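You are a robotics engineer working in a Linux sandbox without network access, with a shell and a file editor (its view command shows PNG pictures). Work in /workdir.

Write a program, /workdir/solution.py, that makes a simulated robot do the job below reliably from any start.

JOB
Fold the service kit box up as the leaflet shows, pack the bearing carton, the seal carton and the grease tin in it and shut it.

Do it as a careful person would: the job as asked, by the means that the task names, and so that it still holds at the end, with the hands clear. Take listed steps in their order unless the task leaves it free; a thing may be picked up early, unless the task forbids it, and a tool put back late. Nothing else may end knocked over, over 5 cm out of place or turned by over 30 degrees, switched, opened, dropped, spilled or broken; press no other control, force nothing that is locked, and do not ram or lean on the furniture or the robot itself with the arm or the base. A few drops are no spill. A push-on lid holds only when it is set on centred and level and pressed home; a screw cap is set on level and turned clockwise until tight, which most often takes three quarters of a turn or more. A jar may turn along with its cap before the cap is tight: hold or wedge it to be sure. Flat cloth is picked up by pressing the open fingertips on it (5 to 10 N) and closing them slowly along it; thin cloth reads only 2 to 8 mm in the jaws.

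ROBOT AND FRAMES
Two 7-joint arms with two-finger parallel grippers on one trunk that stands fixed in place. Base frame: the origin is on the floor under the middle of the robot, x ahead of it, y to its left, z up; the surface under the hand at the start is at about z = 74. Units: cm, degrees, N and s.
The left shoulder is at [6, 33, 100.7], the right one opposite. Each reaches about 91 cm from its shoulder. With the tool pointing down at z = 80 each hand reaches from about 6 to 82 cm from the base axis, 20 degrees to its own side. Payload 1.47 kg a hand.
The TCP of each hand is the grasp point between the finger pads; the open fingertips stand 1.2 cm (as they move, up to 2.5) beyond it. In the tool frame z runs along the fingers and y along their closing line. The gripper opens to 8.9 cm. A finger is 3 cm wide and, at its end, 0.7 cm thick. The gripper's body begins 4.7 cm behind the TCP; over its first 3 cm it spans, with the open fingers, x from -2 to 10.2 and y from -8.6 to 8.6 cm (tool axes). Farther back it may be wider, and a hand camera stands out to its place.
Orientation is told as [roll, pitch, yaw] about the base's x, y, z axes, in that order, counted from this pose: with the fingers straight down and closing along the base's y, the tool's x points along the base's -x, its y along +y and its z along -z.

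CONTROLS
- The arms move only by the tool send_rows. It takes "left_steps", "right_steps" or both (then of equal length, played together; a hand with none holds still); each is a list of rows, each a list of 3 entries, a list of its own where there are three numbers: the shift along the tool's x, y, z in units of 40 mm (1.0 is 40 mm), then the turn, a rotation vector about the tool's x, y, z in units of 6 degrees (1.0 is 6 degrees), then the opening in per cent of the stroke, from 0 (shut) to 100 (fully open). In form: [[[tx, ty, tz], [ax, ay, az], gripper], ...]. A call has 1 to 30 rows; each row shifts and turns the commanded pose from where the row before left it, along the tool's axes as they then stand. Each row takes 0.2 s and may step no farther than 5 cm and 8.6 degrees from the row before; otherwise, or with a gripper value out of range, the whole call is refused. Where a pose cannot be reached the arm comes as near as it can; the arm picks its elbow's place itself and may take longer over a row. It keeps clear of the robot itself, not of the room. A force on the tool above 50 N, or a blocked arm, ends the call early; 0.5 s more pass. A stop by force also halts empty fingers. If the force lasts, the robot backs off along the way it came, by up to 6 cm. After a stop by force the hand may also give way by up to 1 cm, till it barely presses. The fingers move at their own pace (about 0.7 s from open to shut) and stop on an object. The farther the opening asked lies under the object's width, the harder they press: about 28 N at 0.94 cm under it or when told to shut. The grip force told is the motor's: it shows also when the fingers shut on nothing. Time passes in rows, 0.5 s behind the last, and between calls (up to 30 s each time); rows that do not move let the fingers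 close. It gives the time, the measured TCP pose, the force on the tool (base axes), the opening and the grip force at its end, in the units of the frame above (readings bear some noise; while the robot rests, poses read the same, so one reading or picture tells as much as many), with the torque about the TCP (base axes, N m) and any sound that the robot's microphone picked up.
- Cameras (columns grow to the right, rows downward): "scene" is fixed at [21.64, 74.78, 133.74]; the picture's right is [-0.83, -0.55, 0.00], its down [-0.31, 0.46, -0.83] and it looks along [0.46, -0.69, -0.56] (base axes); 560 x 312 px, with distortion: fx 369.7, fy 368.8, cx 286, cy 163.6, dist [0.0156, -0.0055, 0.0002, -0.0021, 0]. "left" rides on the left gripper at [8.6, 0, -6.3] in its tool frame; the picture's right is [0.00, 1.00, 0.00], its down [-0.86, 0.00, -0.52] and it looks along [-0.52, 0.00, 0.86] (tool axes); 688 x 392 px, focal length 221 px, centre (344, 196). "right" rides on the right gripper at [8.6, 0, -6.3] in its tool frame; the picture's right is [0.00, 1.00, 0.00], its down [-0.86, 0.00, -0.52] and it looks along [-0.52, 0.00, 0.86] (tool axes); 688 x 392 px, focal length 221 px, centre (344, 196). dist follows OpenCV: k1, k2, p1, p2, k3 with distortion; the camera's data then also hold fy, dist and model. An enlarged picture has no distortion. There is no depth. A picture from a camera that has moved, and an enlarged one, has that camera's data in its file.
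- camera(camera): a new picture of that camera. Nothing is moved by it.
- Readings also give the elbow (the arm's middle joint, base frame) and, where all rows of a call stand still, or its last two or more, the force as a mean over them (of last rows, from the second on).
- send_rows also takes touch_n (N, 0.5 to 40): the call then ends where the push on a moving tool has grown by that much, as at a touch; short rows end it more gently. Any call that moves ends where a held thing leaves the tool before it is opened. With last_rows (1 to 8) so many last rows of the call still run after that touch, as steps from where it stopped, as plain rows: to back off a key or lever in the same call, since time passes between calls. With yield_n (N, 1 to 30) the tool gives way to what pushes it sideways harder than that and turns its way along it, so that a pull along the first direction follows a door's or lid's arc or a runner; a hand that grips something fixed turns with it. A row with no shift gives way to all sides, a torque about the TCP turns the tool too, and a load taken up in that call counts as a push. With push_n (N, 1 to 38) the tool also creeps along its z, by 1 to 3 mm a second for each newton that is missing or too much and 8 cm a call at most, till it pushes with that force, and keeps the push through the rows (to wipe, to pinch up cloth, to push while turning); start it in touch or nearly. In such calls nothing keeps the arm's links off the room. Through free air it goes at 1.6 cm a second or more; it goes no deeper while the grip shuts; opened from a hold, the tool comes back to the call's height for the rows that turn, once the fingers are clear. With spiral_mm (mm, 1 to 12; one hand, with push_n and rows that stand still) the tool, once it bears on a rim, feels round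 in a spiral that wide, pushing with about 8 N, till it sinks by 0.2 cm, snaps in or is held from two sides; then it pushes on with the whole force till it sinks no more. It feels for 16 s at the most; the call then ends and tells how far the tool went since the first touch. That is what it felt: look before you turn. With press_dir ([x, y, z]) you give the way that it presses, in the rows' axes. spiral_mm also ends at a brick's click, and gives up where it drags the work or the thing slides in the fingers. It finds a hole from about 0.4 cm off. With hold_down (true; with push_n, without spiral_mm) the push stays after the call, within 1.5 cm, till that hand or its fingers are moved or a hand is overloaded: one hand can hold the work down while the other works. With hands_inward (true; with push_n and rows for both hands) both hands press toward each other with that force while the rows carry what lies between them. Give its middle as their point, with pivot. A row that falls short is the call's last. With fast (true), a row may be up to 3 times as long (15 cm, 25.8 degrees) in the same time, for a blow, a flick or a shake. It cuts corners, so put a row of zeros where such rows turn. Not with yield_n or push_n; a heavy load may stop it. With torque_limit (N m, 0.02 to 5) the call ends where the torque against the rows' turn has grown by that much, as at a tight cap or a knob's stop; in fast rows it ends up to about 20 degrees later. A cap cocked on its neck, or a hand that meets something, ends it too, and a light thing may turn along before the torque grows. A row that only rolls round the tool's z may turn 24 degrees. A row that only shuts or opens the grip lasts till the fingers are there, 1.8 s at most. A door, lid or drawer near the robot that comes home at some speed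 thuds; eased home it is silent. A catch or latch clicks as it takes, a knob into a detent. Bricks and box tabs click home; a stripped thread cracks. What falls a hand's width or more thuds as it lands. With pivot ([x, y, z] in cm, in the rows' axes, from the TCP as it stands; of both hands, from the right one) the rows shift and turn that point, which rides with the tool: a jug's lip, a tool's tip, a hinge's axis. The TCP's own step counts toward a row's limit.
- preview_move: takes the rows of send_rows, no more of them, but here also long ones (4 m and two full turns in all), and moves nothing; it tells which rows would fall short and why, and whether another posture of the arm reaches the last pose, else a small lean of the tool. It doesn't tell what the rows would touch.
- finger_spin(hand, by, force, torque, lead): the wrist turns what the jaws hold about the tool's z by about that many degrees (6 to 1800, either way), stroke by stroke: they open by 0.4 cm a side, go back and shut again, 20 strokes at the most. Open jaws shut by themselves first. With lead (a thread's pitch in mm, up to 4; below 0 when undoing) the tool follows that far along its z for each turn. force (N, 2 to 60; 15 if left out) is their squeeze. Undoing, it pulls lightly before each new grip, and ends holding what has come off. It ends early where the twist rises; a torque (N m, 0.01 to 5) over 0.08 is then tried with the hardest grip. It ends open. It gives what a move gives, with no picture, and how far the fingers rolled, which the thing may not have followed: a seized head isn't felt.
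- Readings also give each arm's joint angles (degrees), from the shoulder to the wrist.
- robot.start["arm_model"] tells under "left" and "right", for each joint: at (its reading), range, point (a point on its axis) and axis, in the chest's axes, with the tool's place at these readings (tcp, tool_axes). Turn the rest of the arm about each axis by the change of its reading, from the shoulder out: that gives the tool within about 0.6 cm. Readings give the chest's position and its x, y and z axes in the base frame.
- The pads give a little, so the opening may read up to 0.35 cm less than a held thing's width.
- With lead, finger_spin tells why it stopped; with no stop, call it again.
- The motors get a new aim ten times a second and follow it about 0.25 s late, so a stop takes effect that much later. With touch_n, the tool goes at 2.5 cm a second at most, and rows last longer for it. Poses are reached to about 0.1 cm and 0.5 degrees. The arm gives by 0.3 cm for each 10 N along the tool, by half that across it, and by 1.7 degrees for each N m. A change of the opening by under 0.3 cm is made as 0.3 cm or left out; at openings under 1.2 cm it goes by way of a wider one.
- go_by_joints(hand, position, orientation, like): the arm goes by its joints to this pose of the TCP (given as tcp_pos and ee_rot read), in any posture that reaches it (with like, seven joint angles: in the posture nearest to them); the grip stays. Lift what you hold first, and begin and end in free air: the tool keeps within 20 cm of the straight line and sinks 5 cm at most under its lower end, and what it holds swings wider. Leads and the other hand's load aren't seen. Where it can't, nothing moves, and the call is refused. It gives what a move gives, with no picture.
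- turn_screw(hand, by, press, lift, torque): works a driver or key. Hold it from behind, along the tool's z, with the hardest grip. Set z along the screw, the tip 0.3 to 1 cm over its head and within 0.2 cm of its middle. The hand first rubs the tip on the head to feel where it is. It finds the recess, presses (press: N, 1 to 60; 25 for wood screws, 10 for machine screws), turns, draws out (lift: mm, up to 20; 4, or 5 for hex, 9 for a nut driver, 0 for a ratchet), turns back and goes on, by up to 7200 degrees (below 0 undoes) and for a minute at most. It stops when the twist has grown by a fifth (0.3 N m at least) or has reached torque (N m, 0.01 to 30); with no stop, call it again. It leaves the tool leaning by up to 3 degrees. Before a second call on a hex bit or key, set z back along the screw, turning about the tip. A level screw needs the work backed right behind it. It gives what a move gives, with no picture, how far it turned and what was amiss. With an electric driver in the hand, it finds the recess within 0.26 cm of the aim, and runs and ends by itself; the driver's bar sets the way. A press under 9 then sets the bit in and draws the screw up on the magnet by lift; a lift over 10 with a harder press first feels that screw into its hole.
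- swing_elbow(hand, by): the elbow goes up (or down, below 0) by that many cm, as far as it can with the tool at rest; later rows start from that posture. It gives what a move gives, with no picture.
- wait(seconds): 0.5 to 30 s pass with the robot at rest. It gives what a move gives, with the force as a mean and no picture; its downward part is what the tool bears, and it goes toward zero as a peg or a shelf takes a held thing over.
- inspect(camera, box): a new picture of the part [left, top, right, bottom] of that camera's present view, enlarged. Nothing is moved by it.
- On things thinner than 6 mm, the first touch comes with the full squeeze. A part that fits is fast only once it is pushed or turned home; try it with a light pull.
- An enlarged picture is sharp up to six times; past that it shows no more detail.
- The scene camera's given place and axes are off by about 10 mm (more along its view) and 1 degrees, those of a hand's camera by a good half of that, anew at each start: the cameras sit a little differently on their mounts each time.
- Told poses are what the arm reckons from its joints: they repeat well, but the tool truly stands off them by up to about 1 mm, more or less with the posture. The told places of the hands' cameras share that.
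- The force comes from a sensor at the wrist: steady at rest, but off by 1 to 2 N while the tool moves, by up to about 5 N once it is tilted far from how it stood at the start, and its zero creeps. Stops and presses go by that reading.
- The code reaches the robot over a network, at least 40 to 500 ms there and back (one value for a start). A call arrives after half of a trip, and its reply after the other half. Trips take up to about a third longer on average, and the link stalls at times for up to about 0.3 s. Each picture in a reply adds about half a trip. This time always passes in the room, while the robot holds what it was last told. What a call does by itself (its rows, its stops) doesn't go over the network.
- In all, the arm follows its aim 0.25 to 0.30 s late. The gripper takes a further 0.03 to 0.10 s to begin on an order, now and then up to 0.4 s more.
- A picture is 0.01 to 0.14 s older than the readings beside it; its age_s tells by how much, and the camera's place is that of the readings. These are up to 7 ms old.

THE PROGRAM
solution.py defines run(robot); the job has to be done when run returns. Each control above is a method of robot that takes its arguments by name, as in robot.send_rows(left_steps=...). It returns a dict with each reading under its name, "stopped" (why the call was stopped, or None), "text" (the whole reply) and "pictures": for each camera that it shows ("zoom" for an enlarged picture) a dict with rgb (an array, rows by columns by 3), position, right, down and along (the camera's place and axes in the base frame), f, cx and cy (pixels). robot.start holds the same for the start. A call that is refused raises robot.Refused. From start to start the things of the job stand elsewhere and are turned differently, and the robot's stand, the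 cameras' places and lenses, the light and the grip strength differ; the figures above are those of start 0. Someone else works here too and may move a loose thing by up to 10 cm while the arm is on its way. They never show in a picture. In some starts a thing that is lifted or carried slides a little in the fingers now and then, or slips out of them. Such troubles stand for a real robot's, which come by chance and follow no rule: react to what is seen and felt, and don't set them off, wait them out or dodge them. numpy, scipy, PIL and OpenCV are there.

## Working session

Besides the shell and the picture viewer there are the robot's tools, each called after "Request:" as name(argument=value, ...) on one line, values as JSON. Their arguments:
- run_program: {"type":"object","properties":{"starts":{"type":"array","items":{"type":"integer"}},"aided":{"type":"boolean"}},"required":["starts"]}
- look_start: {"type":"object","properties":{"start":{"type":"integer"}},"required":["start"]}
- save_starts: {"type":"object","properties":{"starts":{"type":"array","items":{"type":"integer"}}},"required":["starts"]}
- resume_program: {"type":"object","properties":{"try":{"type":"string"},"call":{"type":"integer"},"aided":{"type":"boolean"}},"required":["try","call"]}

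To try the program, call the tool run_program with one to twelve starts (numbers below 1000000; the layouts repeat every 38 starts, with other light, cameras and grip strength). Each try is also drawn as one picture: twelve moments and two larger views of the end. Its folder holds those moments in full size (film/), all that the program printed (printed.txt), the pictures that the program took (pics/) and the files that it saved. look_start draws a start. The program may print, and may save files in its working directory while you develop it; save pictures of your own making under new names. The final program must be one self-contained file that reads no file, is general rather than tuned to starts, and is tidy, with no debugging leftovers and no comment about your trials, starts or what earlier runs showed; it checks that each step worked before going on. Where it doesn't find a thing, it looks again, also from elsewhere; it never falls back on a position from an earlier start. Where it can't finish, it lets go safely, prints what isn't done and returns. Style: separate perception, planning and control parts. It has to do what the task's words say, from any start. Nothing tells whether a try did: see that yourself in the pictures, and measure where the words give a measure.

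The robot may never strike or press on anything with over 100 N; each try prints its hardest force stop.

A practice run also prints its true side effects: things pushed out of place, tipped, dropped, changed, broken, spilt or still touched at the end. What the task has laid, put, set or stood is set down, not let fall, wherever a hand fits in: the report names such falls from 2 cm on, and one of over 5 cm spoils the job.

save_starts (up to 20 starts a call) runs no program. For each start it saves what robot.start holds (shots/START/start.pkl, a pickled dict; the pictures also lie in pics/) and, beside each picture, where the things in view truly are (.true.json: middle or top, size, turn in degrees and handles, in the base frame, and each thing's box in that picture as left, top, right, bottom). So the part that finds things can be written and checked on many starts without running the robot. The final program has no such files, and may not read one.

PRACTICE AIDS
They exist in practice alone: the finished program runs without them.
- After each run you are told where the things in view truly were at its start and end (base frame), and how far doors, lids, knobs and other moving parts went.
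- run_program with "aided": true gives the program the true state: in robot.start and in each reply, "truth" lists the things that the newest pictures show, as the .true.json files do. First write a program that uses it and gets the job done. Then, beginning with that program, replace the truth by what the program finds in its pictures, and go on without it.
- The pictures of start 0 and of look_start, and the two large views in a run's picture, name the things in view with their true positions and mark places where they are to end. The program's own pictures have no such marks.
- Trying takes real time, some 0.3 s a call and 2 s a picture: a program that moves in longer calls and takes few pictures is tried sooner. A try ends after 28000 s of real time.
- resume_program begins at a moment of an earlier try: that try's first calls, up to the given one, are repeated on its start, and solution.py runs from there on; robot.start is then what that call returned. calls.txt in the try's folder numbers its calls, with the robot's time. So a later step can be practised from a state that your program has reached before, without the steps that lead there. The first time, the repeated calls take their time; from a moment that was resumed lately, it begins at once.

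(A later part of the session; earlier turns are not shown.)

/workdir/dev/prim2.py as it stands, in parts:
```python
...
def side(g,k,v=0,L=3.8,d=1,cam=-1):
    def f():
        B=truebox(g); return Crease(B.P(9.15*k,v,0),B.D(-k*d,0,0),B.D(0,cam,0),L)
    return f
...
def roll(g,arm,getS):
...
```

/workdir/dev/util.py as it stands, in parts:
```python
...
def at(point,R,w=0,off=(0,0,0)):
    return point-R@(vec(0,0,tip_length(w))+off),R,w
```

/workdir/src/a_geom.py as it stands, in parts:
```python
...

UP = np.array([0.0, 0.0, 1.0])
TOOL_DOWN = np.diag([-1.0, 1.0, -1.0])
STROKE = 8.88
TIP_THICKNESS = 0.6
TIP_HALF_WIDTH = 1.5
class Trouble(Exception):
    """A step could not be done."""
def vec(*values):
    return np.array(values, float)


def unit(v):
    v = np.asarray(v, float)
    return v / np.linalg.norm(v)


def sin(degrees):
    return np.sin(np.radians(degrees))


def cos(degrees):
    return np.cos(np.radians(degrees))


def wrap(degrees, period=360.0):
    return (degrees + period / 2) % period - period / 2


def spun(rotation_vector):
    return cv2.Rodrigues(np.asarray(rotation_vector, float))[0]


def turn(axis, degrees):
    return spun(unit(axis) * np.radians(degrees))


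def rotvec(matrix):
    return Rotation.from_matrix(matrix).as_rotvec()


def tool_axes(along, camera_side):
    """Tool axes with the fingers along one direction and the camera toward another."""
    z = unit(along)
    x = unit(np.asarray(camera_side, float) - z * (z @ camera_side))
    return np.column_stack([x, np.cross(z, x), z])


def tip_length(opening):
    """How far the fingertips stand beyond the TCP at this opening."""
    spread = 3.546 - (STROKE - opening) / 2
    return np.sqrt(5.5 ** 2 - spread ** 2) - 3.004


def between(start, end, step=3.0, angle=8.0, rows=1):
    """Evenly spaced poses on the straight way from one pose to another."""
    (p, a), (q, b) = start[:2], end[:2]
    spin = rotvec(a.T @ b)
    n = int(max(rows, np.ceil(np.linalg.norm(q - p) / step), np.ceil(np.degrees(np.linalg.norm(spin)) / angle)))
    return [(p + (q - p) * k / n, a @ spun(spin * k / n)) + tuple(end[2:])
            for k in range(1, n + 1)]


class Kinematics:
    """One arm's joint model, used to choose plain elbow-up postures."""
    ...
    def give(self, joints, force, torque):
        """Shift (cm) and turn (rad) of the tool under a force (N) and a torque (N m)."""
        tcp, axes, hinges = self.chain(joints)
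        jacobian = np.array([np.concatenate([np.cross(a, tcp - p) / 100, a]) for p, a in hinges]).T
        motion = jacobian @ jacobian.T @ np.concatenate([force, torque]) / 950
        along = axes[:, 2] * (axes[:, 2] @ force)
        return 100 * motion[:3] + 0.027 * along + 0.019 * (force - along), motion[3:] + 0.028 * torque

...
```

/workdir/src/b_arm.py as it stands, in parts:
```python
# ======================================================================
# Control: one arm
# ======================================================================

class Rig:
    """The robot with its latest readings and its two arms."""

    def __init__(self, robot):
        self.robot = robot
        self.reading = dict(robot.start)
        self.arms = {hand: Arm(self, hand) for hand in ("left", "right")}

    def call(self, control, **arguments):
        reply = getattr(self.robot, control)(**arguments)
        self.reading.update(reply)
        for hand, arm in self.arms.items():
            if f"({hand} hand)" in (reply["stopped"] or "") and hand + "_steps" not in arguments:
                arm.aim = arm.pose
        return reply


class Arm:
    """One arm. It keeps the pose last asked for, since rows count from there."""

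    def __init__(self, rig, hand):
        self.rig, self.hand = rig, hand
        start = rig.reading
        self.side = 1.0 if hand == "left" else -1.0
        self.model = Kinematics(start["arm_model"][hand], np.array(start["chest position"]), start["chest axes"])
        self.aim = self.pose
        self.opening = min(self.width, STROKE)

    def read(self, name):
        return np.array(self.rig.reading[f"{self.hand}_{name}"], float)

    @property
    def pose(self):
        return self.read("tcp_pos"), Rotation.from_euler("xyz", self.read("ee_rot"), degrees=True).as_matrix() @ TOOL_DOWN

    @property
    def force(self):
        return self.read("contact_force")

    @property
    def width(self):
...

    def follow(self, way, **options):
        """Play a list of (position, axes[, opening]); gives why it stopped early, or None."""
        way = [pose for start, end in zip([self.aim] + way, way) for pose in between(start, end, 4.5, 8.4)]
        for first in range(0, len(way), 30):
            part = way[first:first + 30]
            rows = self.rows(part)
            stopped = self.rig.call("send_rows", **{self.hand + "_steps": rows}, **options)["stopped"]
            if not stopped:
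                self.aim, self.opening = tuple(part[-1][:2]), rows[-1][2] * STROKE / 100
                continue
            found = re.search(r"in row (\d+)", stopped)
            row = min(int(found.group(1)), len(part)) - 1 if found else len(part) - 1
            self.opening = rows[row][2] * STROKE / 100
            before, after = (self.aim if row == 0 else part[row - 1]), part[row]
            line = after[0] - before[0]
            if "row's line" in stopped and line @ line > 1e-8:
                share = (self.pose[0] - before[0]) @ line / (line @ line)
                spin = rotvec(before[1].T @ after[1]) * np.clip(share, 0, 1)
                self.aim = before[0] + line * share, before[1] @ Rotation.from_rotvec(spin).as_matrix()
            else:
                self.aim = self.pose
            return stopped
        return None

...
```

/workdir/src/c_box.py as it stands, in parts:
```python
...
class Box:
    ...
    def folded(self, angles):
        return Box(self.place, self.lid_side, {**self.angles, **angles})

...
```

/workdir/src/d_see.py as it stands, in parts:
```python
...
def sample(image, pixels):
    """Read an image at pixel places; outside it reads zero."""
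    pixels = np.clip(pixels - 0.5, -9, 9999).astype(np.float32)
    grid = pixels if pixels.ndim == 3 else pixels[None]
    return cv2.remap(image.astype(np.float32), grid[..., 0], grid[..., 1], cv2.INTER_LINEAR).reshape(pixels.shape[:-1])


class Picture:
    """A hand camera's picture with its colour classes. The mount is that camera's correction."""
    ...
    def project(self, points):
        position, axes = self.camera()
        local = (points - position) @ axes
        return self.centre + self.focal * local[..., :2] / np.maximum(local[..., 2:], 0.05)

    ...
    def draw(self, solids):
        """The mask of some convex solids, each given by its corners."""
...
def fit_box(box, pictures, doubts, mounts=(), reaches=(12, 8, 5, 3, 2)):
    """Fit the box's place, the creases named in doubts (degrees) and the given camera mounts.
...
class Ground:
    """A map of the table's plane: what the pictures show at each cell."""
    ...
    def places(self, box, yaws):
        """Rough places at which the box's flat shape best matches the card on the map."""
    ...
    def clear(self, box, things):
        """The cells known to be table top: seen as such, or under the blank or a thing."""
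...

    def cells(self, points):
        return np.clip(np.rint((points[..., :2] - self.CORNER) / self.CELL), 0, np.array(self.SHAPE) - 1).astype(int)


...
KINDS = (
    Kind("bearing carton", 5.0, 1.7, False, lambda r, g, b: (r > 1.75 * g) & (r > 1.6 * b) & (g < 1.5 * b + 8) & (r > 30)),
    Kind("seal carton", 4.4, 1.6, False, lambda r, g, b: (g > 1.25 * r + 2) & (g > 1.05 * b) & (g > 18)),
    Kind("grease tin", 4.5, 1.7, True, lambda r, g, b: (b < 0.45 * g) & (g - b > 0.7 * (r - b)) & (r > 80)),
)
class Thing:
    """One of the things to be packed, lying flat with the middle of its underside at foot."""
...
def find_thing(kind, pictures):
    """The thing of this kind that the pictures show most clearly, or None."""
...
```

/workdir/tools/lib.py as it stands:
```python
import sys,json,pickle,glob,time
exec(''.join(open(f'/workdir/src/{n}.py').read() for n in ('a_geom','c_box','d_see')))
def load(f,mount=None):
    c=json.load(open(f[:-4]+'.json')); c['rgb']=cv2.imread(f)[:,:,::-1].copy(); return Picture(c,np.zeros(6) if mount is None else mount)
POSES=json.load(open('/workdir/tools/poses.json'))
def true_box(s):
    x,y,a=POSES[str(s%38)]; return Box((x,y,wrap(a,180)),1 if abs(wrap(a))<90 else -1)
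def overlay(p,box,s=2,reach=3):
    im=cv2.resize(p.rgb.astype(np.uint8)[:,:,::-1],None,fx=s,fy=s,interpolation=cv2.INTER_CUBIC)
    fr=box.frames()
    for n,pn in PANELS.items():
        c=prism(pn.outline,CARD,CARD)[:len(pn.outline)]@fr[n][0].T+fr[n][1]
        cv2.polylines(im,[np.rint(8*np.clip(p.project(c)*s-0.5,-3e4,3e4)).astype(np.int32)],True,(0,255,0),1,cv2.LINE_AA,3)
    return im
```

```bash
cd /workdir && cat >> src/d_see.py <<'E'


def scan_crease(box, name, pictures, low, high):
    """The angle of one crease at which the box covers most card and least table."""
    evidence = [np.float32(picture.card) - picture.table for picture in pictures]

    def score(angle):
        solids = box.folded({name: angle}).corners().values()
        return sum(shown[picture.draw(solids) > 0].sum() for picture, shown in zip(pictures, evidence))

    return max(np.arange(low, high + 1, 4.0), key=score)


def scan_ear(box, name, pictures):
    """The angle at which an ear's dark cut edge, or its outline on the table, is found."""
    flat = RIMS[name][0]
    flat = flat[(np.abs(flat[:, 0]) > 11.8) & (np.abs(flat[:, 1]) > EAR_V + 0.8)] + UP * CARD / 2
    angles, scores = np.arange(-64, 135, 2.0), 0
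    edges = np.array([flat @ matrix.T + shift for matrix, shift in (box.folded({name: a}).frames()[name] for a in angles)])
    for picture in pictures:
        disc = cv2.getStructuringElement(cv2.MORPH_ELLIPSE, (11, 11))
        red = picture.rgb[..., 0]
        dark = 1 - red / (cv2.morphologyEx(red, cv2.MORPH_CLOSE, disc) + 10)
        dark *= cv2.dilate(np.uint8(picture.card), np.ones((5, 5))) * ~picture.table * (cv2.blur(red, (9, 9)) > 30)
        scores = scores + np.sqrt(sample(cv2.GaussianBlur(dark, (0, 0), 1.2), picture.project(edges))).mean(1)
    return angles[np.argmax(scores)]


class Eyes:
    """What the two hand cameras have shown of the box, the things and the table."""

    def __init__(self, robot):
        self.robot = robot
        self.mounts = {hand: np.zeros(6) for hand in HANDS}
        self.pictures = [Picture(robot.start["pictures"][hand], self.mounts[hand]) for hand in HANDS]
        self.box, self.things = None, {}
        self.clear, self.edge = None, None

    def take(self, hands=HANDS):
        self.pictures = [Picture(self.robot.camera(camera=hand)["pictures"][hand], self.mounts[hand]) for hand in hands]
        return self.pictures

    def find_blank(self, pictures):
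        """Find the flat blank, and learn from it how the cameras sit. Tells whether all pictures agree."""
        ground, fits = Ground(pictures), []
        for lid_side in (1, -1):
            box = Box((0, 0, 0), lid_side)
            for mount in self.mounts.values():
                mount[:] = 0
            box, good, bad = fit_box(box.at(ground.places(box, range(-90, 90, 5))), pictures, {},
                                     list(self.mounts.values()), (14, 12, 8, 5, 3, 2, 2))
            fits.append((good - bad, good, bad, box, [mount.copy() for mount in self.mounts.values()]))
        _, good, bad, self.box, mounts = max(fits, key=lambda fit: fit[0])
        for mount, value in zip(self.mounts.values(), mounts):
            mount[:] = value
        return good > 100 and bad < 0.15 * good

    def map_table(self, pictures):
        self.find_things(pictures)
        self.clear, self.edge = Ground(pictures).clear(self.box, self.things.values())

    def find_things(self, pictures):
        found = {kind.name: find_thing(kind, pictures) for kind in KINDS}
        found = {name: thing for name, thing in found.items() if thing}
        self.things.update(found)
        return found

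    def follow_box(self, scans=()):
        """Bring the box up to date with the newest pictures. Scans: (crease, lowest, highest angle).

        Tells whether the pictures bear it out."""
        pictures, known = self.pictures, self.box
        doubts = {name: 4.0 for name, angle in known.angles.items() if angle and "ear" not in name}
        doubts.update({name: 12.0 for name, _, _ in scans})
        for search in (False, True):
            box = known.at(Ground(pictures).places(known, known.place[2] + np.arange(-40, 41, 4))) if search else known
            for _ in range(2 if scans else 1):
                for name, low, high in scans:
                    box = box.folded({name: scan_crease(box, name, pictures, low, high)})
                box, good, bad = fit_box(box, pictures, doubts, reaches=(16, 10, 6, 3, 2))
            self.agreement = good, bad
            if good > 30 and bad < 0.35 * good:
                self.box = box
                return True
        return False

    def measure_ear(self, name):
        self.box = self.box.folded({name: scan_ear(self.box, name, self.pictures)})
E
python3 - <<'E'
s=open('/workdir/src/a_geom.py').read()
s=s.replace('UP = np.array([0.0, 0.0, 1.0])','HANDS = ("left", "right")\nUP = np.array([0.0, 0.0, 1.0])')
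s=s.replace('''def between(start''','''def tips_at(point, axes, opening=0.0, across=0.0):
    """The pose that puts the fingertips at a point; across picks a place along the tips' width."""
    return point - axes @ (across, 0, tip_length(opening)), axes, opening


def raised(pose, height):
    return (pose[0] + UP * height,) + tuple(pose[1:])


def swung(pose, centre, axis, degrees):
    """A pose turned about a line."""
    rotation = turn(axis, degrees)
    return (centre + rotation @ (pose[0] - centre), rotation @ pose[1]) + tuple(pose[2:])


def between(start''')
open('/workdir/src/a_geom.py','w').write(s)
E
cat > src/e_plan.py <<'E'


# ======================================================================
# Planning: tool poses at the box
# ======================================================================

class Crease:
    """A cross-section through a level crease: s runs inward from it and z up from the table."""

    def __init__(self, origin, inward, camera, length):
        self.origin, self.inward, self.camera, self.length = origin, inward, camera, length

    def direction(self, q):
        return self.inward * q[0] + UP * q[1]

    def point(self, q):
        return self.origin + self.direction(q)

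    def section(self, point):
        return vec((point - self.origin) @ self.inward, point[2] - self.origin[2])

    @staticmethod
    def on(angle, radius, out=CARD / 2):
        """A point on the outer face of the panel when it is folded by this angle."""
        return vec(-radius * cos(angle) - out * sin(angle), CARD / 2 + radius * sin(angle) - out * cos(angle))

    def grip(self, q, tilt=0.0, opening=0.0, offset=0.0):
        """The pose with the point that lies offset cm inward along the line of the fingertips at q."""
        axes = tool_axes(-self.inward * sin(tilt) - UP * cos(tilt), self.camera)
        return tips_at(self.point(np.array(q) - offset * vec(cos(tilt), -sin(tilt))), axes, opening)

    def prod(self, q):
        """The pose with the inner corner of the shut fingertips at q."""
        return self.grip(q, offset=TIP_THICKNESS)

    def span(self, outer, inner):
        """The pose with one fingertip at each of two points."""
        gap = np.array(inner) - outer
        return self.grip(outer, -np.degrees(np.arctan2(gap[1], gap[0])), np.linalg.norm(gap), -np.linalg.norm(gap) / 2)


def crease_of(box, name):
    """The cross-section in which a panel is raised, with the camera on the working hand's side."""
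    panel = PANELS[name]
    along, camera, length = {"side": ((0, -3), (0, -1), WALL), "wing": ((0, 22), (0, 1), WING_DEPTH),
                             "wall": ((0, 0), (1, 0), 8.15), "flap": ((0, 0), (1, 0), FLAP_DEPTH)}[name.split()[-1]]
    return Crease(box.point(*(panel.hinge[:2] + along)), -box.direction(*panel.outward), box.direction(*camera), length)


def leaning(box, lean, camera):
    """Tool axes with the wrist leaning by (u, v) for each cm of height and the camera toward (u, v)."""
    return tool_axes(-UP - box.direction(*lean), box.direction(*camera))


def pressing(box, spot, lean, camera):
    """The pose in which the lowest corner of the shut fingertips stands on a spot."""
    axes = leaning(box, lean, camera)
    return tips_at(box.point(*spot), axes, 0.0, -TIP_HALF_WIDTH * np.sign(axes[2, 0]) * (abs(axes[2, 0]) > 0.02))


def astride_side(box, k, v, lean, opening, outward=0.0):
    """The pose for pinching a side, leaning by degrees toward +v; outward tilts it with the side."""
    axes = leaning(box, (0, np.tan(np.radians(lean))), (0, np.sign(lean)))
    pose = tips_at(box.point(k * SIDE_U, v, 1.5 + TIP_HALF_WIDTH * abs(sin(lean))), axes, opening)
    return tilted_with_side(box, k, pose, outward)


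def tilted_with_side(box, k, pose, degrees):
    return swung(pose, box.point(k * SIDE_U, 0, CARD / 2), np.cross(UP, box.direction(k, 0)), degrees)


def astride_front(box, k, opening):
    """The pose for pinching the front wall at one end, leaning toward that end."""
    return tips_at(box.point(6 * k, -EAR_V, 2.1), leaning(box, (0.36 * k, 0), (1, 0)), opening)


def behind_ear(box, k, e, angle, gap=0.0):
    """The pose in which the outer finger lies on an ear at this angle, the inner one backing the side."""
    hinge, axes = vec(k * SIDE_U, e * EAR_V), leaning(box, (0, 0), (0, e))
    along, outer = vec(-k * sin(angle), e * cos(angle)), vec(k * cos(angle), e * sin(angle))
    finger = hinge + 2.7 * along + outer * (CARD / 2 + gap + np.abs(outer) @ (TIP_THICKNESS / 2, TIP_HALF_WIDTH))
    face = finger[0] + k * TIP_THICKNESS / 2
    if angle > 90:
        opening = max(k * (hinge[0] - face) + CARD / 2 + np.interp(angle, (95, 125), (1.5, 0.05)) + gap, 0.3)
    else:
        opening = np.interp(angle, (0, 50), (1.5, 4.05 + gap))
    middle = box.point(face + k * opening / 2, finger[1], 2.3)
    return tips_at(tilted_with_side(box, k, (middle, axes), EAR_LEAN)[0],
                   tilted_with_side(box, k, (middle, axes), np.interp(angle, (60, 120), (0, EAR_LEAN)))[1], opening)


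def behind_lid(box, wall, lid, radius, lean, gap=0.0):
    """The pose with the shut fingertips on the outside of the lid, radius cm from its crease."""
    along, outer = vec(0, cos(wall + lid), sin(wall + lid)), vec(0, sin(wall + lid), -cos(wall + lid))
    crease = vec(0, FRONT_V + WALL * cos(wall), CARD / 2 + WALL * sin(wall))
    axes = leaning(box, (0, np.tan(np.radians(lean))), (0, -1))
    stand_off = CARD / 2 + gap + TIP_HALF_WIDTH * abs(axes[:, 0] @ box.direction(*outer))
    return tips_at(box.point(*(crease + radius * along + stand_off * outer)), axes)


# ======================================================================
# Planning: the work place, and ways for the blank and the things
# ======================================================================

EAR_LEAN = 7.0
SLOTS = {"bearing carton": (-3.6, -2.6), "seal carton": (3.6, -2.6), "grease tin": (0.0, 4.0)}
BLANK = (-13.0, -16.6), (13.0, 30.3)
WORK_ZONE = (-19.0, -28.0), (19.0, 39.0)
LID_ZONE = (-14.5, 5.0), (14.5, 36.0)
LOW_CARRY, WALL_CARRY = 2.6, 4.75


def outside(points, zone):
    """How far points lie outside a rectangular zone; below zero inside it."""
    low, high = np.array(zone)
    beyond = np.maximum(low - points[..., :len(low)], points[..., :len(low)] - high)
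    return np.linalg.norm(np.maximum(beyond, 0), axis=-1) + np.minimum(beyond.max(-1), 0)


class Bench:
    """The free room on the table, and the plans that depend on it."""

    def __init__(self, clear, edge):
        self.edge = edge
        self.room = cv2.distanceTransform(np.uint8(clear), cv2.DIST_L2, 5) * Ground.CELL
        cells = Ground.CORNER + Ground.CELL * np.argwhere(cv2.dilate(np.uint8(clear), np.ones((3, 3))) > clear)
        self.fence = cells[(cells[:, 0] > edge + 25) & (np.abs(cells[:, 1]) < 52)]

    def room_at(self, points):
        return self.room[tuple(Ground.cells(points).T)]

    def work_place(self, lid_side):
        """Where the blank is folded: square to the robot, between both arms and clear of the leaflet."""
        ahead = self.fence[np.abs(self.fence[:, 1] - 2 * lid_side) < 24, 0]
        return vec(max(min(53.0, ahead.min(initial=99) - 22.5), self.edge + 14.7), -5.5 * lid_side, 0)

    def slide(self, box, goal):
        """Places on the way to the goal that keep the blank off the leaflet and on the table."""
        def way(pull, share):
            middle = box.place + (goal - box.place) * share + vec(pull, 0, 0)
            return [*np.linspace(box.place, middle, 9)[1:], *np.linspace(middle, goal, 13)[1:]]

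        def cost(places):
            boxes = [box.at(place) for place in places]
            gap = min(outside(b.local(np.c_[self.fence, self.fence[:, :1]]), BLANK).min(initial=9) for b in boxes)
            nearest = min(b.point(u, v)[0] for b in boxes for u, v in ((-5, -3), (-5, 20)))
            return -10 * min(gap, 3) + 10 * max(self.edge + 2 - nearest, 0) + np.abs(np.diff(places, axis=0)[:, 0]).sum() / 10

        return min((way(pull, share) for pull in (0, -3, -6)
                    for share in ((0.4, 0.4, 0.4), (0.8, 0, 0), (0, 0, 0.8), (0.8, 0, 0.8))), key=cost)

    def in_the_way(self, points, boxes):
        """Which points lie in the work zone of the last box or in the sweep of the others."""
        return np.any([outside(boxes[-1].local(points), WORK_ZONE) < 0]
                      + [outside(box.local(points), BLANK) < 4.5 for box in boxes], axis=0)

    def free_spot(self, thing, others, boxes):
        """The nearest spot to which a thing can be put aside."""
        spots = np.array([(x, y, TABLE) for x in range(30, 67, 2) for y in range(-54, 55, 2)], float)
        good = self.room_at(spots) > 6.5
        for shift in (vec(0, 2.5, 0), vec(0, -2.5, 0), vec(2.5, 0, 0), vec(-2.5, 0, 0)):
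            good &= ~self.in_the_way(spots + shift, boxes)
        for other in others:
            good &= np.linalg.norm(spots - other.foot, axis=1) > 10.5
        if not good.any():
            raise Trouble(f"there is no room to put the {thing.kind.name} aside")
        return spots[good][np.linalg.norm(spots[good] - thing.foot, axis=1).argmin()]

    def carry_ways(self, box, start, end):
        """Ways for a thing's foot, the best first: low over the table, round the raised lid, else over it."""
        corners = [box.point(15 * k, v) for k in (1, -1) for v in (36.5, 4.5)]
        vias = [[], [vec(end[0], start[1], TABLE)], corners[:2], corners[1:2], corners[2:], corners[3:]]
        ways = []
        for via in vias:
            stops = [start, *via, end]
            points = np.vstack([np.linspace(a, b, int(np.linalg.norm(b - a) / 2.5) + 2) for a, b in zip(stops, stops[1:])])
            local, far = box.local(points), np.linalg.norm(points - start, axis=1) > 6
            near_walls = outside(local, BLANK if box.angles["back wall"] < 8 else ((-9.5, -8.5), (9.5, 9))) < 8
            points[:, 2] = TABLE + np.where(near_walls & (box.angles["far side"] > 8), WALL_CARRY, LOW_CARRY)
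            over_lid = box.angles["back wall"] >= 8 and (outside(local, LID_ZONE) < 0).any()
            if over_lid:
                points[:, 2] = TABLE + 7 + 19 * sin(box.angles["back wall"])
            tight = np.maximum(4.5 - self.room_at(points[far]), 0).max(initial=0)
            ways.append((2.5 * len(points) + 200 * over_lid + 30 * tight, len(ways), points))
        return [points for _, _, points in sorted(ways)]

    def obstacles(self, box, others):
        frames = box.frames()
        clouds = [flat @ frames[name][0].T + frames[name][1] for name, (flat, _) in RIMS.items()]
        clouds = [cloud[cloud[:, 2] > TABLE + 0.6] for cloud in clouds]
        clouds += [np.c_[self.fence + (0.2 * z, 0), np.full(len(self.fence), TABLE + z)] for z in (1, 6, 11, 16)]
        for other in others:
            top = other.corners()[len(other.corners()) // 2:]
            clouds += [top + (np.roll(top, 1, 0) - top) * share for share in (0, 0.25, 0.5, 0.75)]
        return np.vstack(clouds)


def holding(foot, yaw, lean, width):
    """The pose that holds a thing of this width low down by its sides, leaning about the closing line."""
    axes = turn(UP, yaw) @ tool_axes(vec(sin(lean), 0, -cos(lean)), vec(-1, 0, 0))
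    return tips_at(foot + UP * (0.25 + TIP_HALF_WIDTH * sin(lean)), axes, width)


def hand_clearance(pose, opening, obstacles):
    """The least distance from the open hand to any of these points."""
    local = (obstacles - pose[0]) @ pose[1]
    local[:, 1] = np.abs(local[:, 1])
    parts = (((-1.5, opening / 2, -1), (1.5, opening / 2 + 1, 2.5)), ((-1.6, 0, -4.7), (1.6, opening / 2 + 3.2, -1)),
             ((-2, -1, -9), (10.2, 8.6, -4.7)), ((-5, -1, -25), (5, 5, -9)))
    return min(outside(local, part).min(initial=9) for part in parts)


def plan_transfer(arms, bench, box, thing, others, goal, goal_yaw):
    """Choose the hand, the grip and the way for taking a thing to a goal: (arm, yaw, lean, way)."""
    width, obstacles = thing.kind.width, bench.obstacles(box, others)
    yaws = range(-90, 91, 30) if thing.kind.round else wrap(thing.yaw, 90) + np.arange(-90, 91, 90)
    grips = sorted(((yaw, lean) for yaw in yaws for lean in (0, 10, 18)), key=lambda grip: (
        abs(grip[0]) / 200 + grip[1] / 100
        - min(hand_clearance(holding(thing.foot, *grip, width), width + 2, obstacles), 1.5)))
    for way in bench.carry_ways(box, thing.foot, goal):
        for arm in sorted(arms, key=lambda arm: -arm.side * (thing.foot[1] + goal[1])):
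            for yaw, lean in grips:
                end_yaw = yaw if goal_yaw is None else goal_yaw
                poses = [holding(thing.foot + UP * z, yaw, lean, width) for z in (0, 9)]
                poses += [holding(point, end_yaw, lean, width) for point in (goal, *way[3::3])]
                if all(arm.model.posture(pose[0] + vec(1, 0, 0), pose[1]) is not None for pose in poses):
                    return arm, yaw, lean, way
    raise Trouble(f"the {thing.kind.name} is out of reach")
E
python3 - <<'E'
s=open('/workdir/src/d_see.py').read()
s=s.replace('''    def cells(self, points):
        return np.clip(np.rint((points[..., :2] - self.CORNER) / self.CELL), 0, np.array(self.SHAPE) - 1).astype(int)''','''    @classmethod
    def cells(cls, points):
        return np.clip(np.rint((points[..., :2] - cls.CORNER) / cls.CELL), 0, np.array(cls.SHAPE) - 1).astype(int)''')
open('/workdir/src/d_see.py','w').write(s)
s=open('/workdir/src/b_arm.py').read()
s=s[:s.index('class Rig')].replace('Control: one arm','Control: the arms')+'''class Rig:
    """The robot with its latest readings and its two arms."""

    def __init__(self, robot):
        self.robot = robot
        self.reading = dict(robot.start)
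        self.clicks = 0
        self.arms = {hand: Arm(self, hand) for hand in HANDS}

    def call(self, control, **arguments):
        reply = getattr(self.robot, control)(**arguments)
        self.reading.update(reply)
        self.clicks += sum(line.count("click") for line in re.findall(r"heard:.*", reply["text"]))
        for hand, arm in self.arms.items():
            if f"({hand} hand)" in (reply["stopped"] or "") and hand + "_steps" not in arguments:
                arm.aim = arm.pose
        return reply

    def together(self, ways):
        """Play one way of equal length for each arm; gives why it stopped early, or None."""
        for first in range(0, len(next(iter(ways.values()))), 30):
            parts = {arm: way[first:first + 30] for arm, way in ways.items()}
            stopped = self.call("send_rows", **{arm.hand + "_steps": arm.rows(part) for arm, part in parts.items()})["stopped"]
            for arm, part in parts.items():
                arm.aim = arm.pose if stopped else tuple(part[-1][:2])
            if stopped:
                return stopped
        return None


class Arm:
    """One arm. It keeps the pose last asked for, since rows count from there."""

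    def __init__(self, rig, hand):
        self.rig, self.hand = rig, hand
        start = rig.reading
        self.side = 1.0 if hand == "left" else -1.0
        self.model = Kinematics(start["arm_model"][hand], np.array(start["chest position"]), start["chest axes"])
        self.aim = self.pose
        self.opening = min(self.width, STROKE)
        self.way_out = []
        self.duty = None

'''+s[s.index('    def read(self, name)'):s.index('    def follow(self')]+'''    def follow(self, way, heed_grip=False, **options):
        """Play a list of (position, axes[, opening]); gives why it stopped early, or None.

        Card that leaves the fingers ends the way only with heed_grip."""
        way = [pose for start, end in zip([self.aim] + way, way) for pose in between(start, end, 4.5, 8.4)]
        while way:
            part, way = way[:30], way[30:]
            rows = self.rows(part)
            reply = self.rig.call("send_rows", **{self.hand + "_steps": rows}, **options)
            stopped = reply["stopped"]
            if not stopped:
                self.aim, self.opening = tuple(part[-1][:2]), rows[-1][2] * STROKE / 100
                if "short by" in reply["text"] and np.linalg.norm(self.pose[0] - self.aim[0]) > 1.5:
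                    self.aim = self.pose
                    return "out of reach"
                continue
            found = re.search(r"in row (\\d+)", stopped)
            row = min(int(found.group(1)), len(part)) - 1 if found else len(part) - 1
            self.opening = rows[row][2] * STROKE / 100
            before, after = (self.aim if row == 0 else part[row - 1]), part[row]
            line = after[0] - before[0]
            if "row's line" in stopped and line @ line > 1e-8:
                share = (self.pose[0] - before[0]) @ line / (line @ line)
                spin = rotvec(before[1].T @ after[1]) * np.clip(share, 0, 1)
                self.aim = before[0] + line * share, before[1] @ spun(spin)
            else:
                self.aim = self.pose
            if heed_grip or "left the tool" not in stopped:
                return stopped
            rest = part[row + 1:] or part[-1:]
            way = between(self.aim, rest[0], 4.5, 8.4) + rest[1:] + way
        return None

    def sweep(self, way, **options):
        """Play a way that has to run to its end."""
        stopped = self.follow(way, **options)
        if stopped:
            raise Trouble(f"the {self.hand} hand was stopped: {stopped}")

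    def line(self, pose, rows=1, step=3.0):
        return between(self.aim, pose, step, rows=rows)

    def shift(self, by, rows=1, step=3.0, **options):
        return self.follow(self.line((self.aim[0] + by, self.aim[1]), rows, step), **options)

    def rise(self, z, opening=None):
        """Go straight up to this height, if below it."""
        opening = self.opening if opening is None else opening
        if self.aim[0][2] < z - 0.5 or abs(opening - self.opening) > 0.3:
            self.follow(self.line((vec(*self.aim[0][:2], max(z, self.aim[0][2])), self.aim[1], opening), 2))

    def travel(self, position, axes):
        """Go through free air to a pose, in the plain posture."""
        posture = self.model.posture(position, axes)
        if posture is None:
            raise Trouble(f"the {self.hand} hand cannot reach {np.round(position, 1)}")
        angles = Rotation.from_matrix(axes @ TOOL_DOWN).as_euler("xyz", degrees=True)
        try:
            self.rig.call("go_by_joints", hand=self.hand, position=position.tolist(),
                          orientation=angles.tolist(), like=posture.tolist())
        except self.rig.robot.Refused:
            self.follow(self.line((position, axes)))
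        if np.linalg.norm(self.pose[0] - position) > 0.6:
            self.aim = self.pose
            raise Trouble(f"the {self.hand} hand did not get to {np.round(position, 1)}")
        self.aim = position, axes

    def loaded(self, pose, force, point):
        """What to ask for so that the tool stands at a pose while a force bears on a point of it."""
        shift, spin = self.model.give(self.read("joint angles"), force, np.cross(point - pose[0], force) / 100)
        return (pose[0] - shift, spun(-spin) @ pose[1]) + tuple(pose[2:])

    def touch(self, by, newtons=3.0, step=0.3):
        """Move until something is felt; tells whether it was."""
        return self.shift(by, step=step, touch_n=newtons) is not None

    def press_down(self, newtons, point, stay=True):
        """From a touch, press straight down; with stay, keep the force while the other hand works."""
        pose = self.pose
        goal = self.loaded(pose, newtons * UP, point)
        self.way_out = between(goal, pose, rows=4) + [raised(pose, z) for z in (0.3, 0.6)]
        self.follow(self.line(goal, 4))
        if stay:
            way = unit(goal[0] - pose[0])
            self.rig.call("send_rows", **{self.hand + "_steps": self.rows([self.aim] * 2)},
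                          push_n=-newtons * way[2], hold_down=True, press_dir=(self.aim[1].T @ way).tolist())

    def let_go(self, rise=9.0):
        """Undo a press or a pinch the way it was put on, so that nothing is dragged, and rise."""
        way, self.way_out, self.duty = self.way_out, [], None
        if way:
            self.follow(way + between(way[-1], raised(way[-1], rise), rows=4))
            self.aim = self.pose
'''
open('/workdir/src/b_arm.py','w').write(s)
E
sed -i "s/('a_geom','c_box','d_see')/('a_geom','c_box','d_see','e_plan','b_arm')/" tools/lib.py
cat > /tmp/t3.py <<'E'
exec(open('/workdir/tools/lib.py').read())
class R: pass
for s in range(38):
    t0=time.time(); r=R(); r.start=pickle.load(open(f'shots/{s}/start.pkl','rb')); E=Eyes(r); g=Rig(r); ok=E.find_blank(E.pictures)
    T={}
    for c in ['scene','left','right']:
        for t in json.load(open(f'shots/{s}/pics/000_{c}.true.json'))['things']: T[t['name']]=t
    th=[Thing(k,(*T[k.name]['centre'][:2],74),T[k.name]['yaw']) for k in KINDS]
    B=Bench(*Ground(E.pictures).clear(E.box,th)); goal=B.work_place(E.box.lid_side); way=B.slide(E.box,goal); boxes=[E.box]+[E.box.at(p) for p in way]
    o=f"{s} {ok} e{B.edge} x{goal[0]:.1f} gap {min(outside(b.local(np.c_[B.fence, B.fence[:, :1]]), BLANK).min() for b in boxes[1:]):.1f}"
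    for i,t in enumerate(th):
        if B.in_the_way(t.foot,boxes):
            others=[x for x in th if x is not t]
            try:
                sp=B.free_spot(t,others,boxes); a,yaw,lean,w=plan_transfer(g.arms.values(),B,E.box,t,others,sp,None)
                o+=f" |{t.kind.name[0]} {t.foot[:2].round().astype(int)}>{sp[:2].astype(int)} {a.hand[0]} {yaw:.0f} {lean}"; t.foot=sp
            except Trouble as e: o+=f" | {e}"
    box=E.box.at(goal).folded({'far side':90,'near side':90,'front wall':90,'wall top':90,'inner wall':90,'back wall':22,'far wing':100,'near wing':100,'flap':45}); o+=' ##'
    for t in th:
        others=[x for x in th if x is not t]; sp=box.point(*SLOTS[t.kind.name],0.3)
        try:
            a,yaw,lean,w=plan_transfer(g.arms.values(),B,box,t,others,sp,0)
            o+=f" {a.hand[0]} {yaw:.0f} {lean} n{len(w)} z{w[:,2].max()-74:.0f};"; t.foot=sp
        except Trouble as e: o+=f" {e} {t.foot};"
    print(o,round(time.time()-t0))
E
python3 /tmp/t3.py
```

```text
0 True e40.0 x54.7 gap 2.9 |b [ 74 -20]>[ 66 -44] r -1 0 ## r -1 0 n17 z5; r 15 0 n12 z5; l 0 10 n30 z5; 4
1 True e35.5 x50.2 gap 3.5 |b [ 60 -13]>[ 52 -36] r 21 0 |s [ 62 -33]>[ 64 -36] r -41 0 ## r 21 0 n13 z5; r -41 0 n13 z5; l 0 0 n29 z5; 3
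2 True e38.5 x53.2 gap 4.0 |s [ 64 -29]>[ 66 -40] r -19 0 ## r -24 0 n13 z5; r -19 0 n15 z5; l 0 0 n28 z5; 2
3 True e40.0 x54.7 gap 6.1 |g [57 16]>[56 36] l 0 0 ## r -9 0 n16 z5; r 15 0 n15 z5; l 0 10 n29 z5; 3
4 True e40.0 x54.7 gap 15.8 |b [73 -5]>[ 66 -36] r -17 10 |s [ 71 -21]>[ 54 -36] r 33 0 |g [73  6]>[66 46] l 0 10 ## r -17 10 n27 z5; r 33 10 n29 z5; l 0 0 n20 z5; 5
5 True e35.5 x53.0 gap 13.0 |g [61 26]>[60 36] l 0 0 ## r -11 0 n12 z5; r -31 0 n17 z5; l 0 0 n27 z5; 3
6 True e35.5 x53.0 gap 3.8 |g [70 29]>[66 36] l 0 0 ## r 12 0 n29 z5; r 30 0 n33 z5; l 0 0 n16 z5; 4
7 True e30.0 x44.7 gap 1.9 |b [ 62 -25]>[ 64 -34] r 40 0 |s [ 53 -23]>[ 52 -36] r -39 0 ## r 40 0 n15 z5; r -39 0 n13 z5; l 0 0 n24 z5; 3
8 True e40.0 x54.7 gap 3.1 |s [48 -2]>[ 48 -36] r 27 0 ## r 1 0 n13 z5; r 27 0 n13 z5; l 0 0 n28 z5; 3
9 True e30.5 x52.0 gap 8.3 |s [ 46 -27]>[ 38 -38] r -77 0 |g [69 13]>[66 36] l 0 0 ## r -15 0 n12 z5; r 13 0 n15 z5; l 0 0 n26 z5; 3
10 True e35.0 x49.7 gap 0.9 |s [ 54 -29]>[ 54 -36] r 19 0 ## r 117 0 n28 z5; r 19 0 n27 z5; l 0 0 n17 z5; 3
11 True e35.0 x53.0 gap 1.9 |g [58 26]>[58 36] l 0 0 ## r -22 10 n19 z5; r 41 0 n15 z5; l 0 0 n28 z5; 4
12 True e35.0 x53.0 gap 6.6 ## r 26 0 n13 z5; r 13 0 n14 z5; l 0 0 n25 z5; 2
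13 True e35.5 x52.5 gap 3.3 ## r 21 0 n22 z5; r 40 0 n29 z5; l 0 0 n17 z5; 3
14 True e34.5 x53.0 gap 6.3 |g [57 26]>[56 36] l 0 0 ## r 23 0 n32 z5; r 95 10 n26 z5; l 0 0 n15 z5; 3
15 True e26.5 x42.5 gap 6.4 ## r 25 0 n14 z5; r -19 0 n13 z5; l 0 0 n24 z5; 2
16 True e39.5 x54.2 gap 0.7 |b [ 68 -30]>[ 66 -36] r -3 0 |s [ 46 -32]>[ 46 -36] r 25 0 |g [62 30]>[62 36] l 0 0 ## r -3 0 n27 z5; r 25 0 n32 z5; l 0 0 n16 z5; 4
17 True e36.0 x51.0 gap 4.1 |s [ 46 -31]>[ 46 -36] r -45 0 |g [49 29]>[48 36] l 0 0 ## r 45 0 n15 z5; r -45 0 n13 z5; l 0 0 n31 z5; 3
18 True e35.0 x49.7 gap 2.4 ## r 52 0 n21 z5; r 36 0 n24 z5; l 0 0 n17 z5; 3
19 True e35.5 x53.0 gap 1.7 |s [ 59 -23]>[ 48 -36] r -9 0 ## r -38 0 n13 z5; r -9 0 n13 z5; l 0 10 n28 z5; 3
20 True e39.0 x53.7 gap 3.6 |b [ 64 -22]>[ 64 -36] r 31 0 ## r 31 0 n14 z5; r 16 0 n14 z5; l 0 0 n28 z5; 3
21 True e40.5 x55.2 gap 8.0 |b [ 67 -28]>[ 66 -36] r -10 0 |s [ 48 -31]>[ 48 -36] r -39 0 |g [71 28]>[66 36] l 0 0 ## r -10 0 n14 z5; r -39 0 n13 z5; l 0 10 n26 z5; 4
22 True e35.0 x53.0 gap 12.5 |b [ 56 -22]>[ 58 -36] r 39 0 ## r 39 0 n13 z5; r 28 0 n13 z5; l 0 0 n30 z5; 2
23 True e27.5 x42.2 gap -0.1 |b [ 56 -33]>[ 56 -36] r -18 0 |s [ 27 -21]>[ 34 -38] r -14 0 |g [29 28]>[36 36] l 0 0 ## r -18 0 n27 z5; r -14 0 n32 z5; l 0 0 n16 z5; 3
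24 True e22.5 x37.2 gap 3.7 |g [33 29]>[38 36] l 0 0 ## r -7 0 n16 z5; r -4 0 n12 z5; l 0 0 n30 z5; 2
25 True e39.5 x54.2 gap 3.2 |g [62 28]>[62 36] l 0 0 ## r 27 0 n16 z5; r -42 0 n12 z5; l 0 0 n27 z5; 3
26 True e32.0 x51.0 gap 6.6 |b [ 68 -29]>[ 66 -36] r -10 0 |g [ 65 -11]>[ 56 -40] r 0 0 ## r -10 0 n15 z5; r -15 0 n17 z5; r 0 0 n17 z5; 3
27 True e31.0 x49.0 gap 6.1 |b [ 66 -27]>[ 66 -36] r 30 0 |g [64 19]>[64 36] l 0 0 ## r 30 0 n15 z5; r 6 0 n13 z5; l 0 0 n24 z5; 3
28 True e37.5 x53.0 gap 9.3 |s [ 55 -39]>[ 50 -46] r -39 0 |g [62 27]>[62 36] l 0 0 ## r 40 0 n30 z5; r -39 0 n32 z5; l 0 0 n16 z5; 3
29 True e30.0 x44.7 gap 0.7 |b [ 56 -27]>[ 56 -36] r 25 0 ## r 25 0 n14 z5; r 37 0 n14 z5; l 0 0 n30 z5; 3
30 True e39.0 x53.7 gap 3.2 ## r -23 0 n29 z5; r 41 0 n30 z5; l -30 10 n13 z5; 3
31 True e34.5 x49.2 gap 4.1 |b [ 51 -30]>[ 50 -36] r -39 0 |s [ 64 -24]>[ 64 -36] r -39 0 ## r -39 0 n13 z5; r -39 0 n14 z5; l 0 0 n31 z5; 3
32 True e35.5 x50.2 gap 6.9 |s [ 61 -28]>[ 60 -36] r -36 0 ## r 9 0 n16 z5; r -36 0 n13 z5; l 0 0 n30 z5; 2
33 True e33.5 x52.5 gap 6.6 ## r 24 0 n12 z5; r -4 0 n17 z5; l 0 0 n21 z5; 3
34 True e35.0 x53.0 gap 2.7 |b [ 68 -30]>[ 66 -38] r 12 0 |g [53 32]>[52 36] l 0 0 ## r 12 0 n27 z5; r -6 0 n31 z5; l 0 0 n15 z5; 3
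35 True e29.5 x52.0 gap 3.2 |g [59 30]>[58 36] l 0 0 ## r -43 0 n18 z5; r 37 0 n15 z5; l 0 0 n28 z5; 3
36 True e30.0 x51.0 gap 4.6 |g [39 19]>[38 36] l 0 0 ## r 12 0 n18 z5; r -11 0 n17 z5; l 0 0 n26 z5; 3
37 True e35.5 x53.0 gap 13.3 |g [62 18]>[62 36] l 0 0 ## r 35 0 n30 z5; r -3 0 n32 z5; l 0 0 n16 z5; 3
```

```bash
cd /workdir && sed 's/ box.*//' runs/058_start33/printed.txt | cut -c1-140; sed 's/ box.*//' runs/057_start33/printed.txt | cut -c1-160 | head -12; grep -h -E "squash|->" runs/051_start33/printed.txt runs/042_start33/printed.txt| cut -c1-150; grep -A12 "^t: " runs/048_start33/printed.txt | head -0; grep -i -m3 "heard" runs/*/printed.txt | head -3
```

```text
 lid l tip [0.01 3.77 6.75] F [0.4 0.7 1.6] w 0.0  | BW=90.7 LID=59.5 LBE=90.1 FL=41.2
 free l tip [0.01 3.71 6.73] F [-0.1  0.1  1.4] w 0.0  | BW=90.7 LID=59.9 FL=41.2
 75 l tip [0.01 3.36 5.65] F [-0.1  0.7  3.3] w 0.0  | BW=90.7 LID=74.2 FL=41.2
 F-9 r tip [ 0.07 -9.13  4.45] F [ 1.6 -3.4  0.8] w 0.0  | BW=90.4 LID=73.7 FL=49.0
    K [-0.7  1.4  4.5]
 F-8.2 r tip [ 0.07 -8.43  4.41] F [ 1.3 -4.9  0.8] w 0.0  | BW=89.9 LID=71.9 FL=66.6
    K [-2.1  2.9  6.8]
 F-7.6 r tip [ 0.04 -7.9   4.35] F [ 2.2 -5.2  0.5] w 0.0  | BW=89.8 LID=70.7 FL=78.0
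    K [-2.7  3.5  8.1]
 F-7.0 r tip [ 0.04 -7.32  4.34] F [ 2.3 -5.5  1. ] w 0.0  | BW=89.8 LID=69.7 FL=90.0
    K [-3.4  4.2  9.1]
 80 l tip [0.08 3.41 5.81] F [-4.   4.4 12.2] w 0.0  | BW=90.7 LID=71.0 FL=93.4
 85 l tip [0.08 3.28 5.43] F [-3.2  3.8 10. ] w 0.0  | BW=90.7 LID=77.8 FL=96.7
 90 l tip [0.1  3.25 5.21] F [-3.9  3.9 11.5] w 0.0  | BW=90.7 LID=81.4 FL=94.7
 94 l tip [0.17 3.18 5.03] F [-4.5  4.9 13.5] w 0.0  | BW=90.7 LID=84.4 FL=93.9
 90 l tip [0.03 3.03 4.68] F [ 0.3 -0.4  1.2] w 0.0  | BW=89.6 LID=91.8 FL=88.3
 94 l tip [0.05 3.03 4.65] F [-1.6  0.4  5.6] w 0.0  | BW=89.6 LID=91.9 FL=88.1
 98 l tip [0.07 2.97 4.57] F [-2.5  1.6  8.9] w 0.0  | BW=89.7 LID=92.7 FL=87.3
 102 l tip [0.12 2.95 4.54] F [-3.5  1.5 12.9] w 0.0  | BW=89.7 LID=92.8 FL=87.3
BW=89.3 LID=93.2 LW=100.9 RW=101.0 FL=86.7 LBE=89.4 RBE=89.4
BW=89.3 LID=93.2 LW=100.9 RW=101.0 FL=86.7 LBE=89.4 RBE=89.4
 tipped BW=20.1 BW=20.1 LID=-1.5
bearing | w 5.0 g 17.2 0.5  | w 5.0 g 16.5 -0.9  | w 5.0 g 16.4 -1.4  | w 5.0 g 17.0 -1.1  | w 5.0 g 16.4 -1.1 
  put 5.0 [-3.55 -2.3   0.57]
seal | w 4.3 g 17.0 0.2  | w 4.3 g 16.6 -0.6  | w 4.3 g 14.1 -0.3  | w 4.3 g 14.8 -0.2  | w 4.3 g 14.4 -0.8 
  put 4.3 [ 3.64 -2.32  0.56]
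tin | w 4.38 g 16.6 0.0  | w 4.38 g 16.6 -0.5  | w 4.38 g 16.5 -0.6  | w 4.38 g 17.0 -0.8  | w 4.38 g 17.0 -0.5 
  put 4.38 [0.02 3.47 0.54]
 lid l tip [0.02 3.8  6.79] F [ 0.7 -0.1  1.8] w 0.0  | BW=90.7 LID=59.2 LBE=90.0 FL=41.2
 free l tip [0.02 3.78 6.76] F [ 0.3 -0.7  1.7] w 0.0  | BW=90.6 LID=59.4 FL=41.2
 75 l tip [0.04 3.41 5.78] F [0.4 0.7 3.3] w 0.0  | BW=90.7 LID=72.2 FL=41.2
 F-9 r tip [-0.58 -9.29  3.02] F [ 1.1 -0.8  0.6] w 0.0  | BW=90.7 LID=72.4 FL=41.3
    K [0.3 0.6 3.3]
 squash 15 2.4 3 False  7N:156 9N:172 21N:172 A 1.36,0.48 B 1.36,0.48 tau 0.1 w 0.0 g 22.4 F -3.6,20.5,0.6  LW=172.0 box [50.2, -4.2, 74.2] 
   -> LW=101.0 box [50.2, -4.2, 74.2] 
 squash 15 2.4 3 False  6N:157 12N:172 19N:172 A 1.56,0.54 B 1.56,0.54 tau -0.5 w 0.0 g 22.1 F 5.9,19.0,-0.2  RW=172.0 box [50.2, -4.2, 74.2] 
   -> RW=101.1 box [50.2, -4.2, 74.2] 
 squash 15 2.4 3 False  6N:154 9N:172 21N:172 A 1.48,0.51 B 1.48,0.51 tau -0.1 w 0.0 g 22.0 F 1.9,21.0,-6.6  FL=172.0 box [50.3, -4.2, 74.2] 
   -> FL=101.0 box [50.3, -4.2, 74.2] 
 squash 30 3.0 0 False  12N:153 24N:160 32N:161 A 2.14,1.08 B 2.14,1.08 tau -0.0 w 0.0 g 20.1 F 3.2,32.3,1.0  RS=161.0 RFE=-78.9 box [51.1, -5
   -> RS=91.5 RFE=-41.2 box [51.1, -5.
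 squash 30 3.0 0 True  12N:156 29N:161 A 2.12,1.07 B 2.12,1.07 tau -0.4 w 0.0 g 19.7 F 3.1,28.7,0.9  RS=160.7 RFE=-78.9 box [51.1, -5
   -> RS=93.3 RFE=-42.4 box [51.1, -5.
 squash 30 3.0 20 False  13N:158 28N:161 A 2.14,1.08 B 2.14,1.08 tau -0.3 w 0.0 g 21.1 F 2.3,28.1,0.6  RS=160.8 RFE=-78.9 box [51.1, -5
   -> RS=96.4 RFE=-45.3 box [51.1, -5.
 squash 42 3.0 0 False  10N:157 28N:161 44N:161 A 1.98,0.99 B 1.98,0.99 tau -0.5 w 0.0 g 20.3 F 3.1,44.4,2.0  RS=161.4 RFE=-78.9 box [51.1, -5
   -> RS=96.5 RFE=-45.4 box [51.1, -5.
 squash 42 1.8 0 False  12N:152 25N:159 40N:160 A 1.11,0.73 B 1.11,0.73 tau -0.3 w 0.0 g 19.7 F 2.6,40.5,0.8  RS=160.4 RFE=-78.4 box [51.1, -5
   -> RS=96.5 RFE=-45.4 box [51.1, -5.
 squash 42 3.0 20 False  12N:158 28N:161 46N:162 A 1.99,1.00 B 1.99,1.00 tau -0.3 w 0.0 g 19.6 F 3.2,44.9,2.2  RS=161.5 RFE=-78.9 box [51.1, -5
   -> RS=96.9 RFE=-45.4 box [51.1, -5.
runs/048_start33/printed.txt:   !! heard: click, click
```

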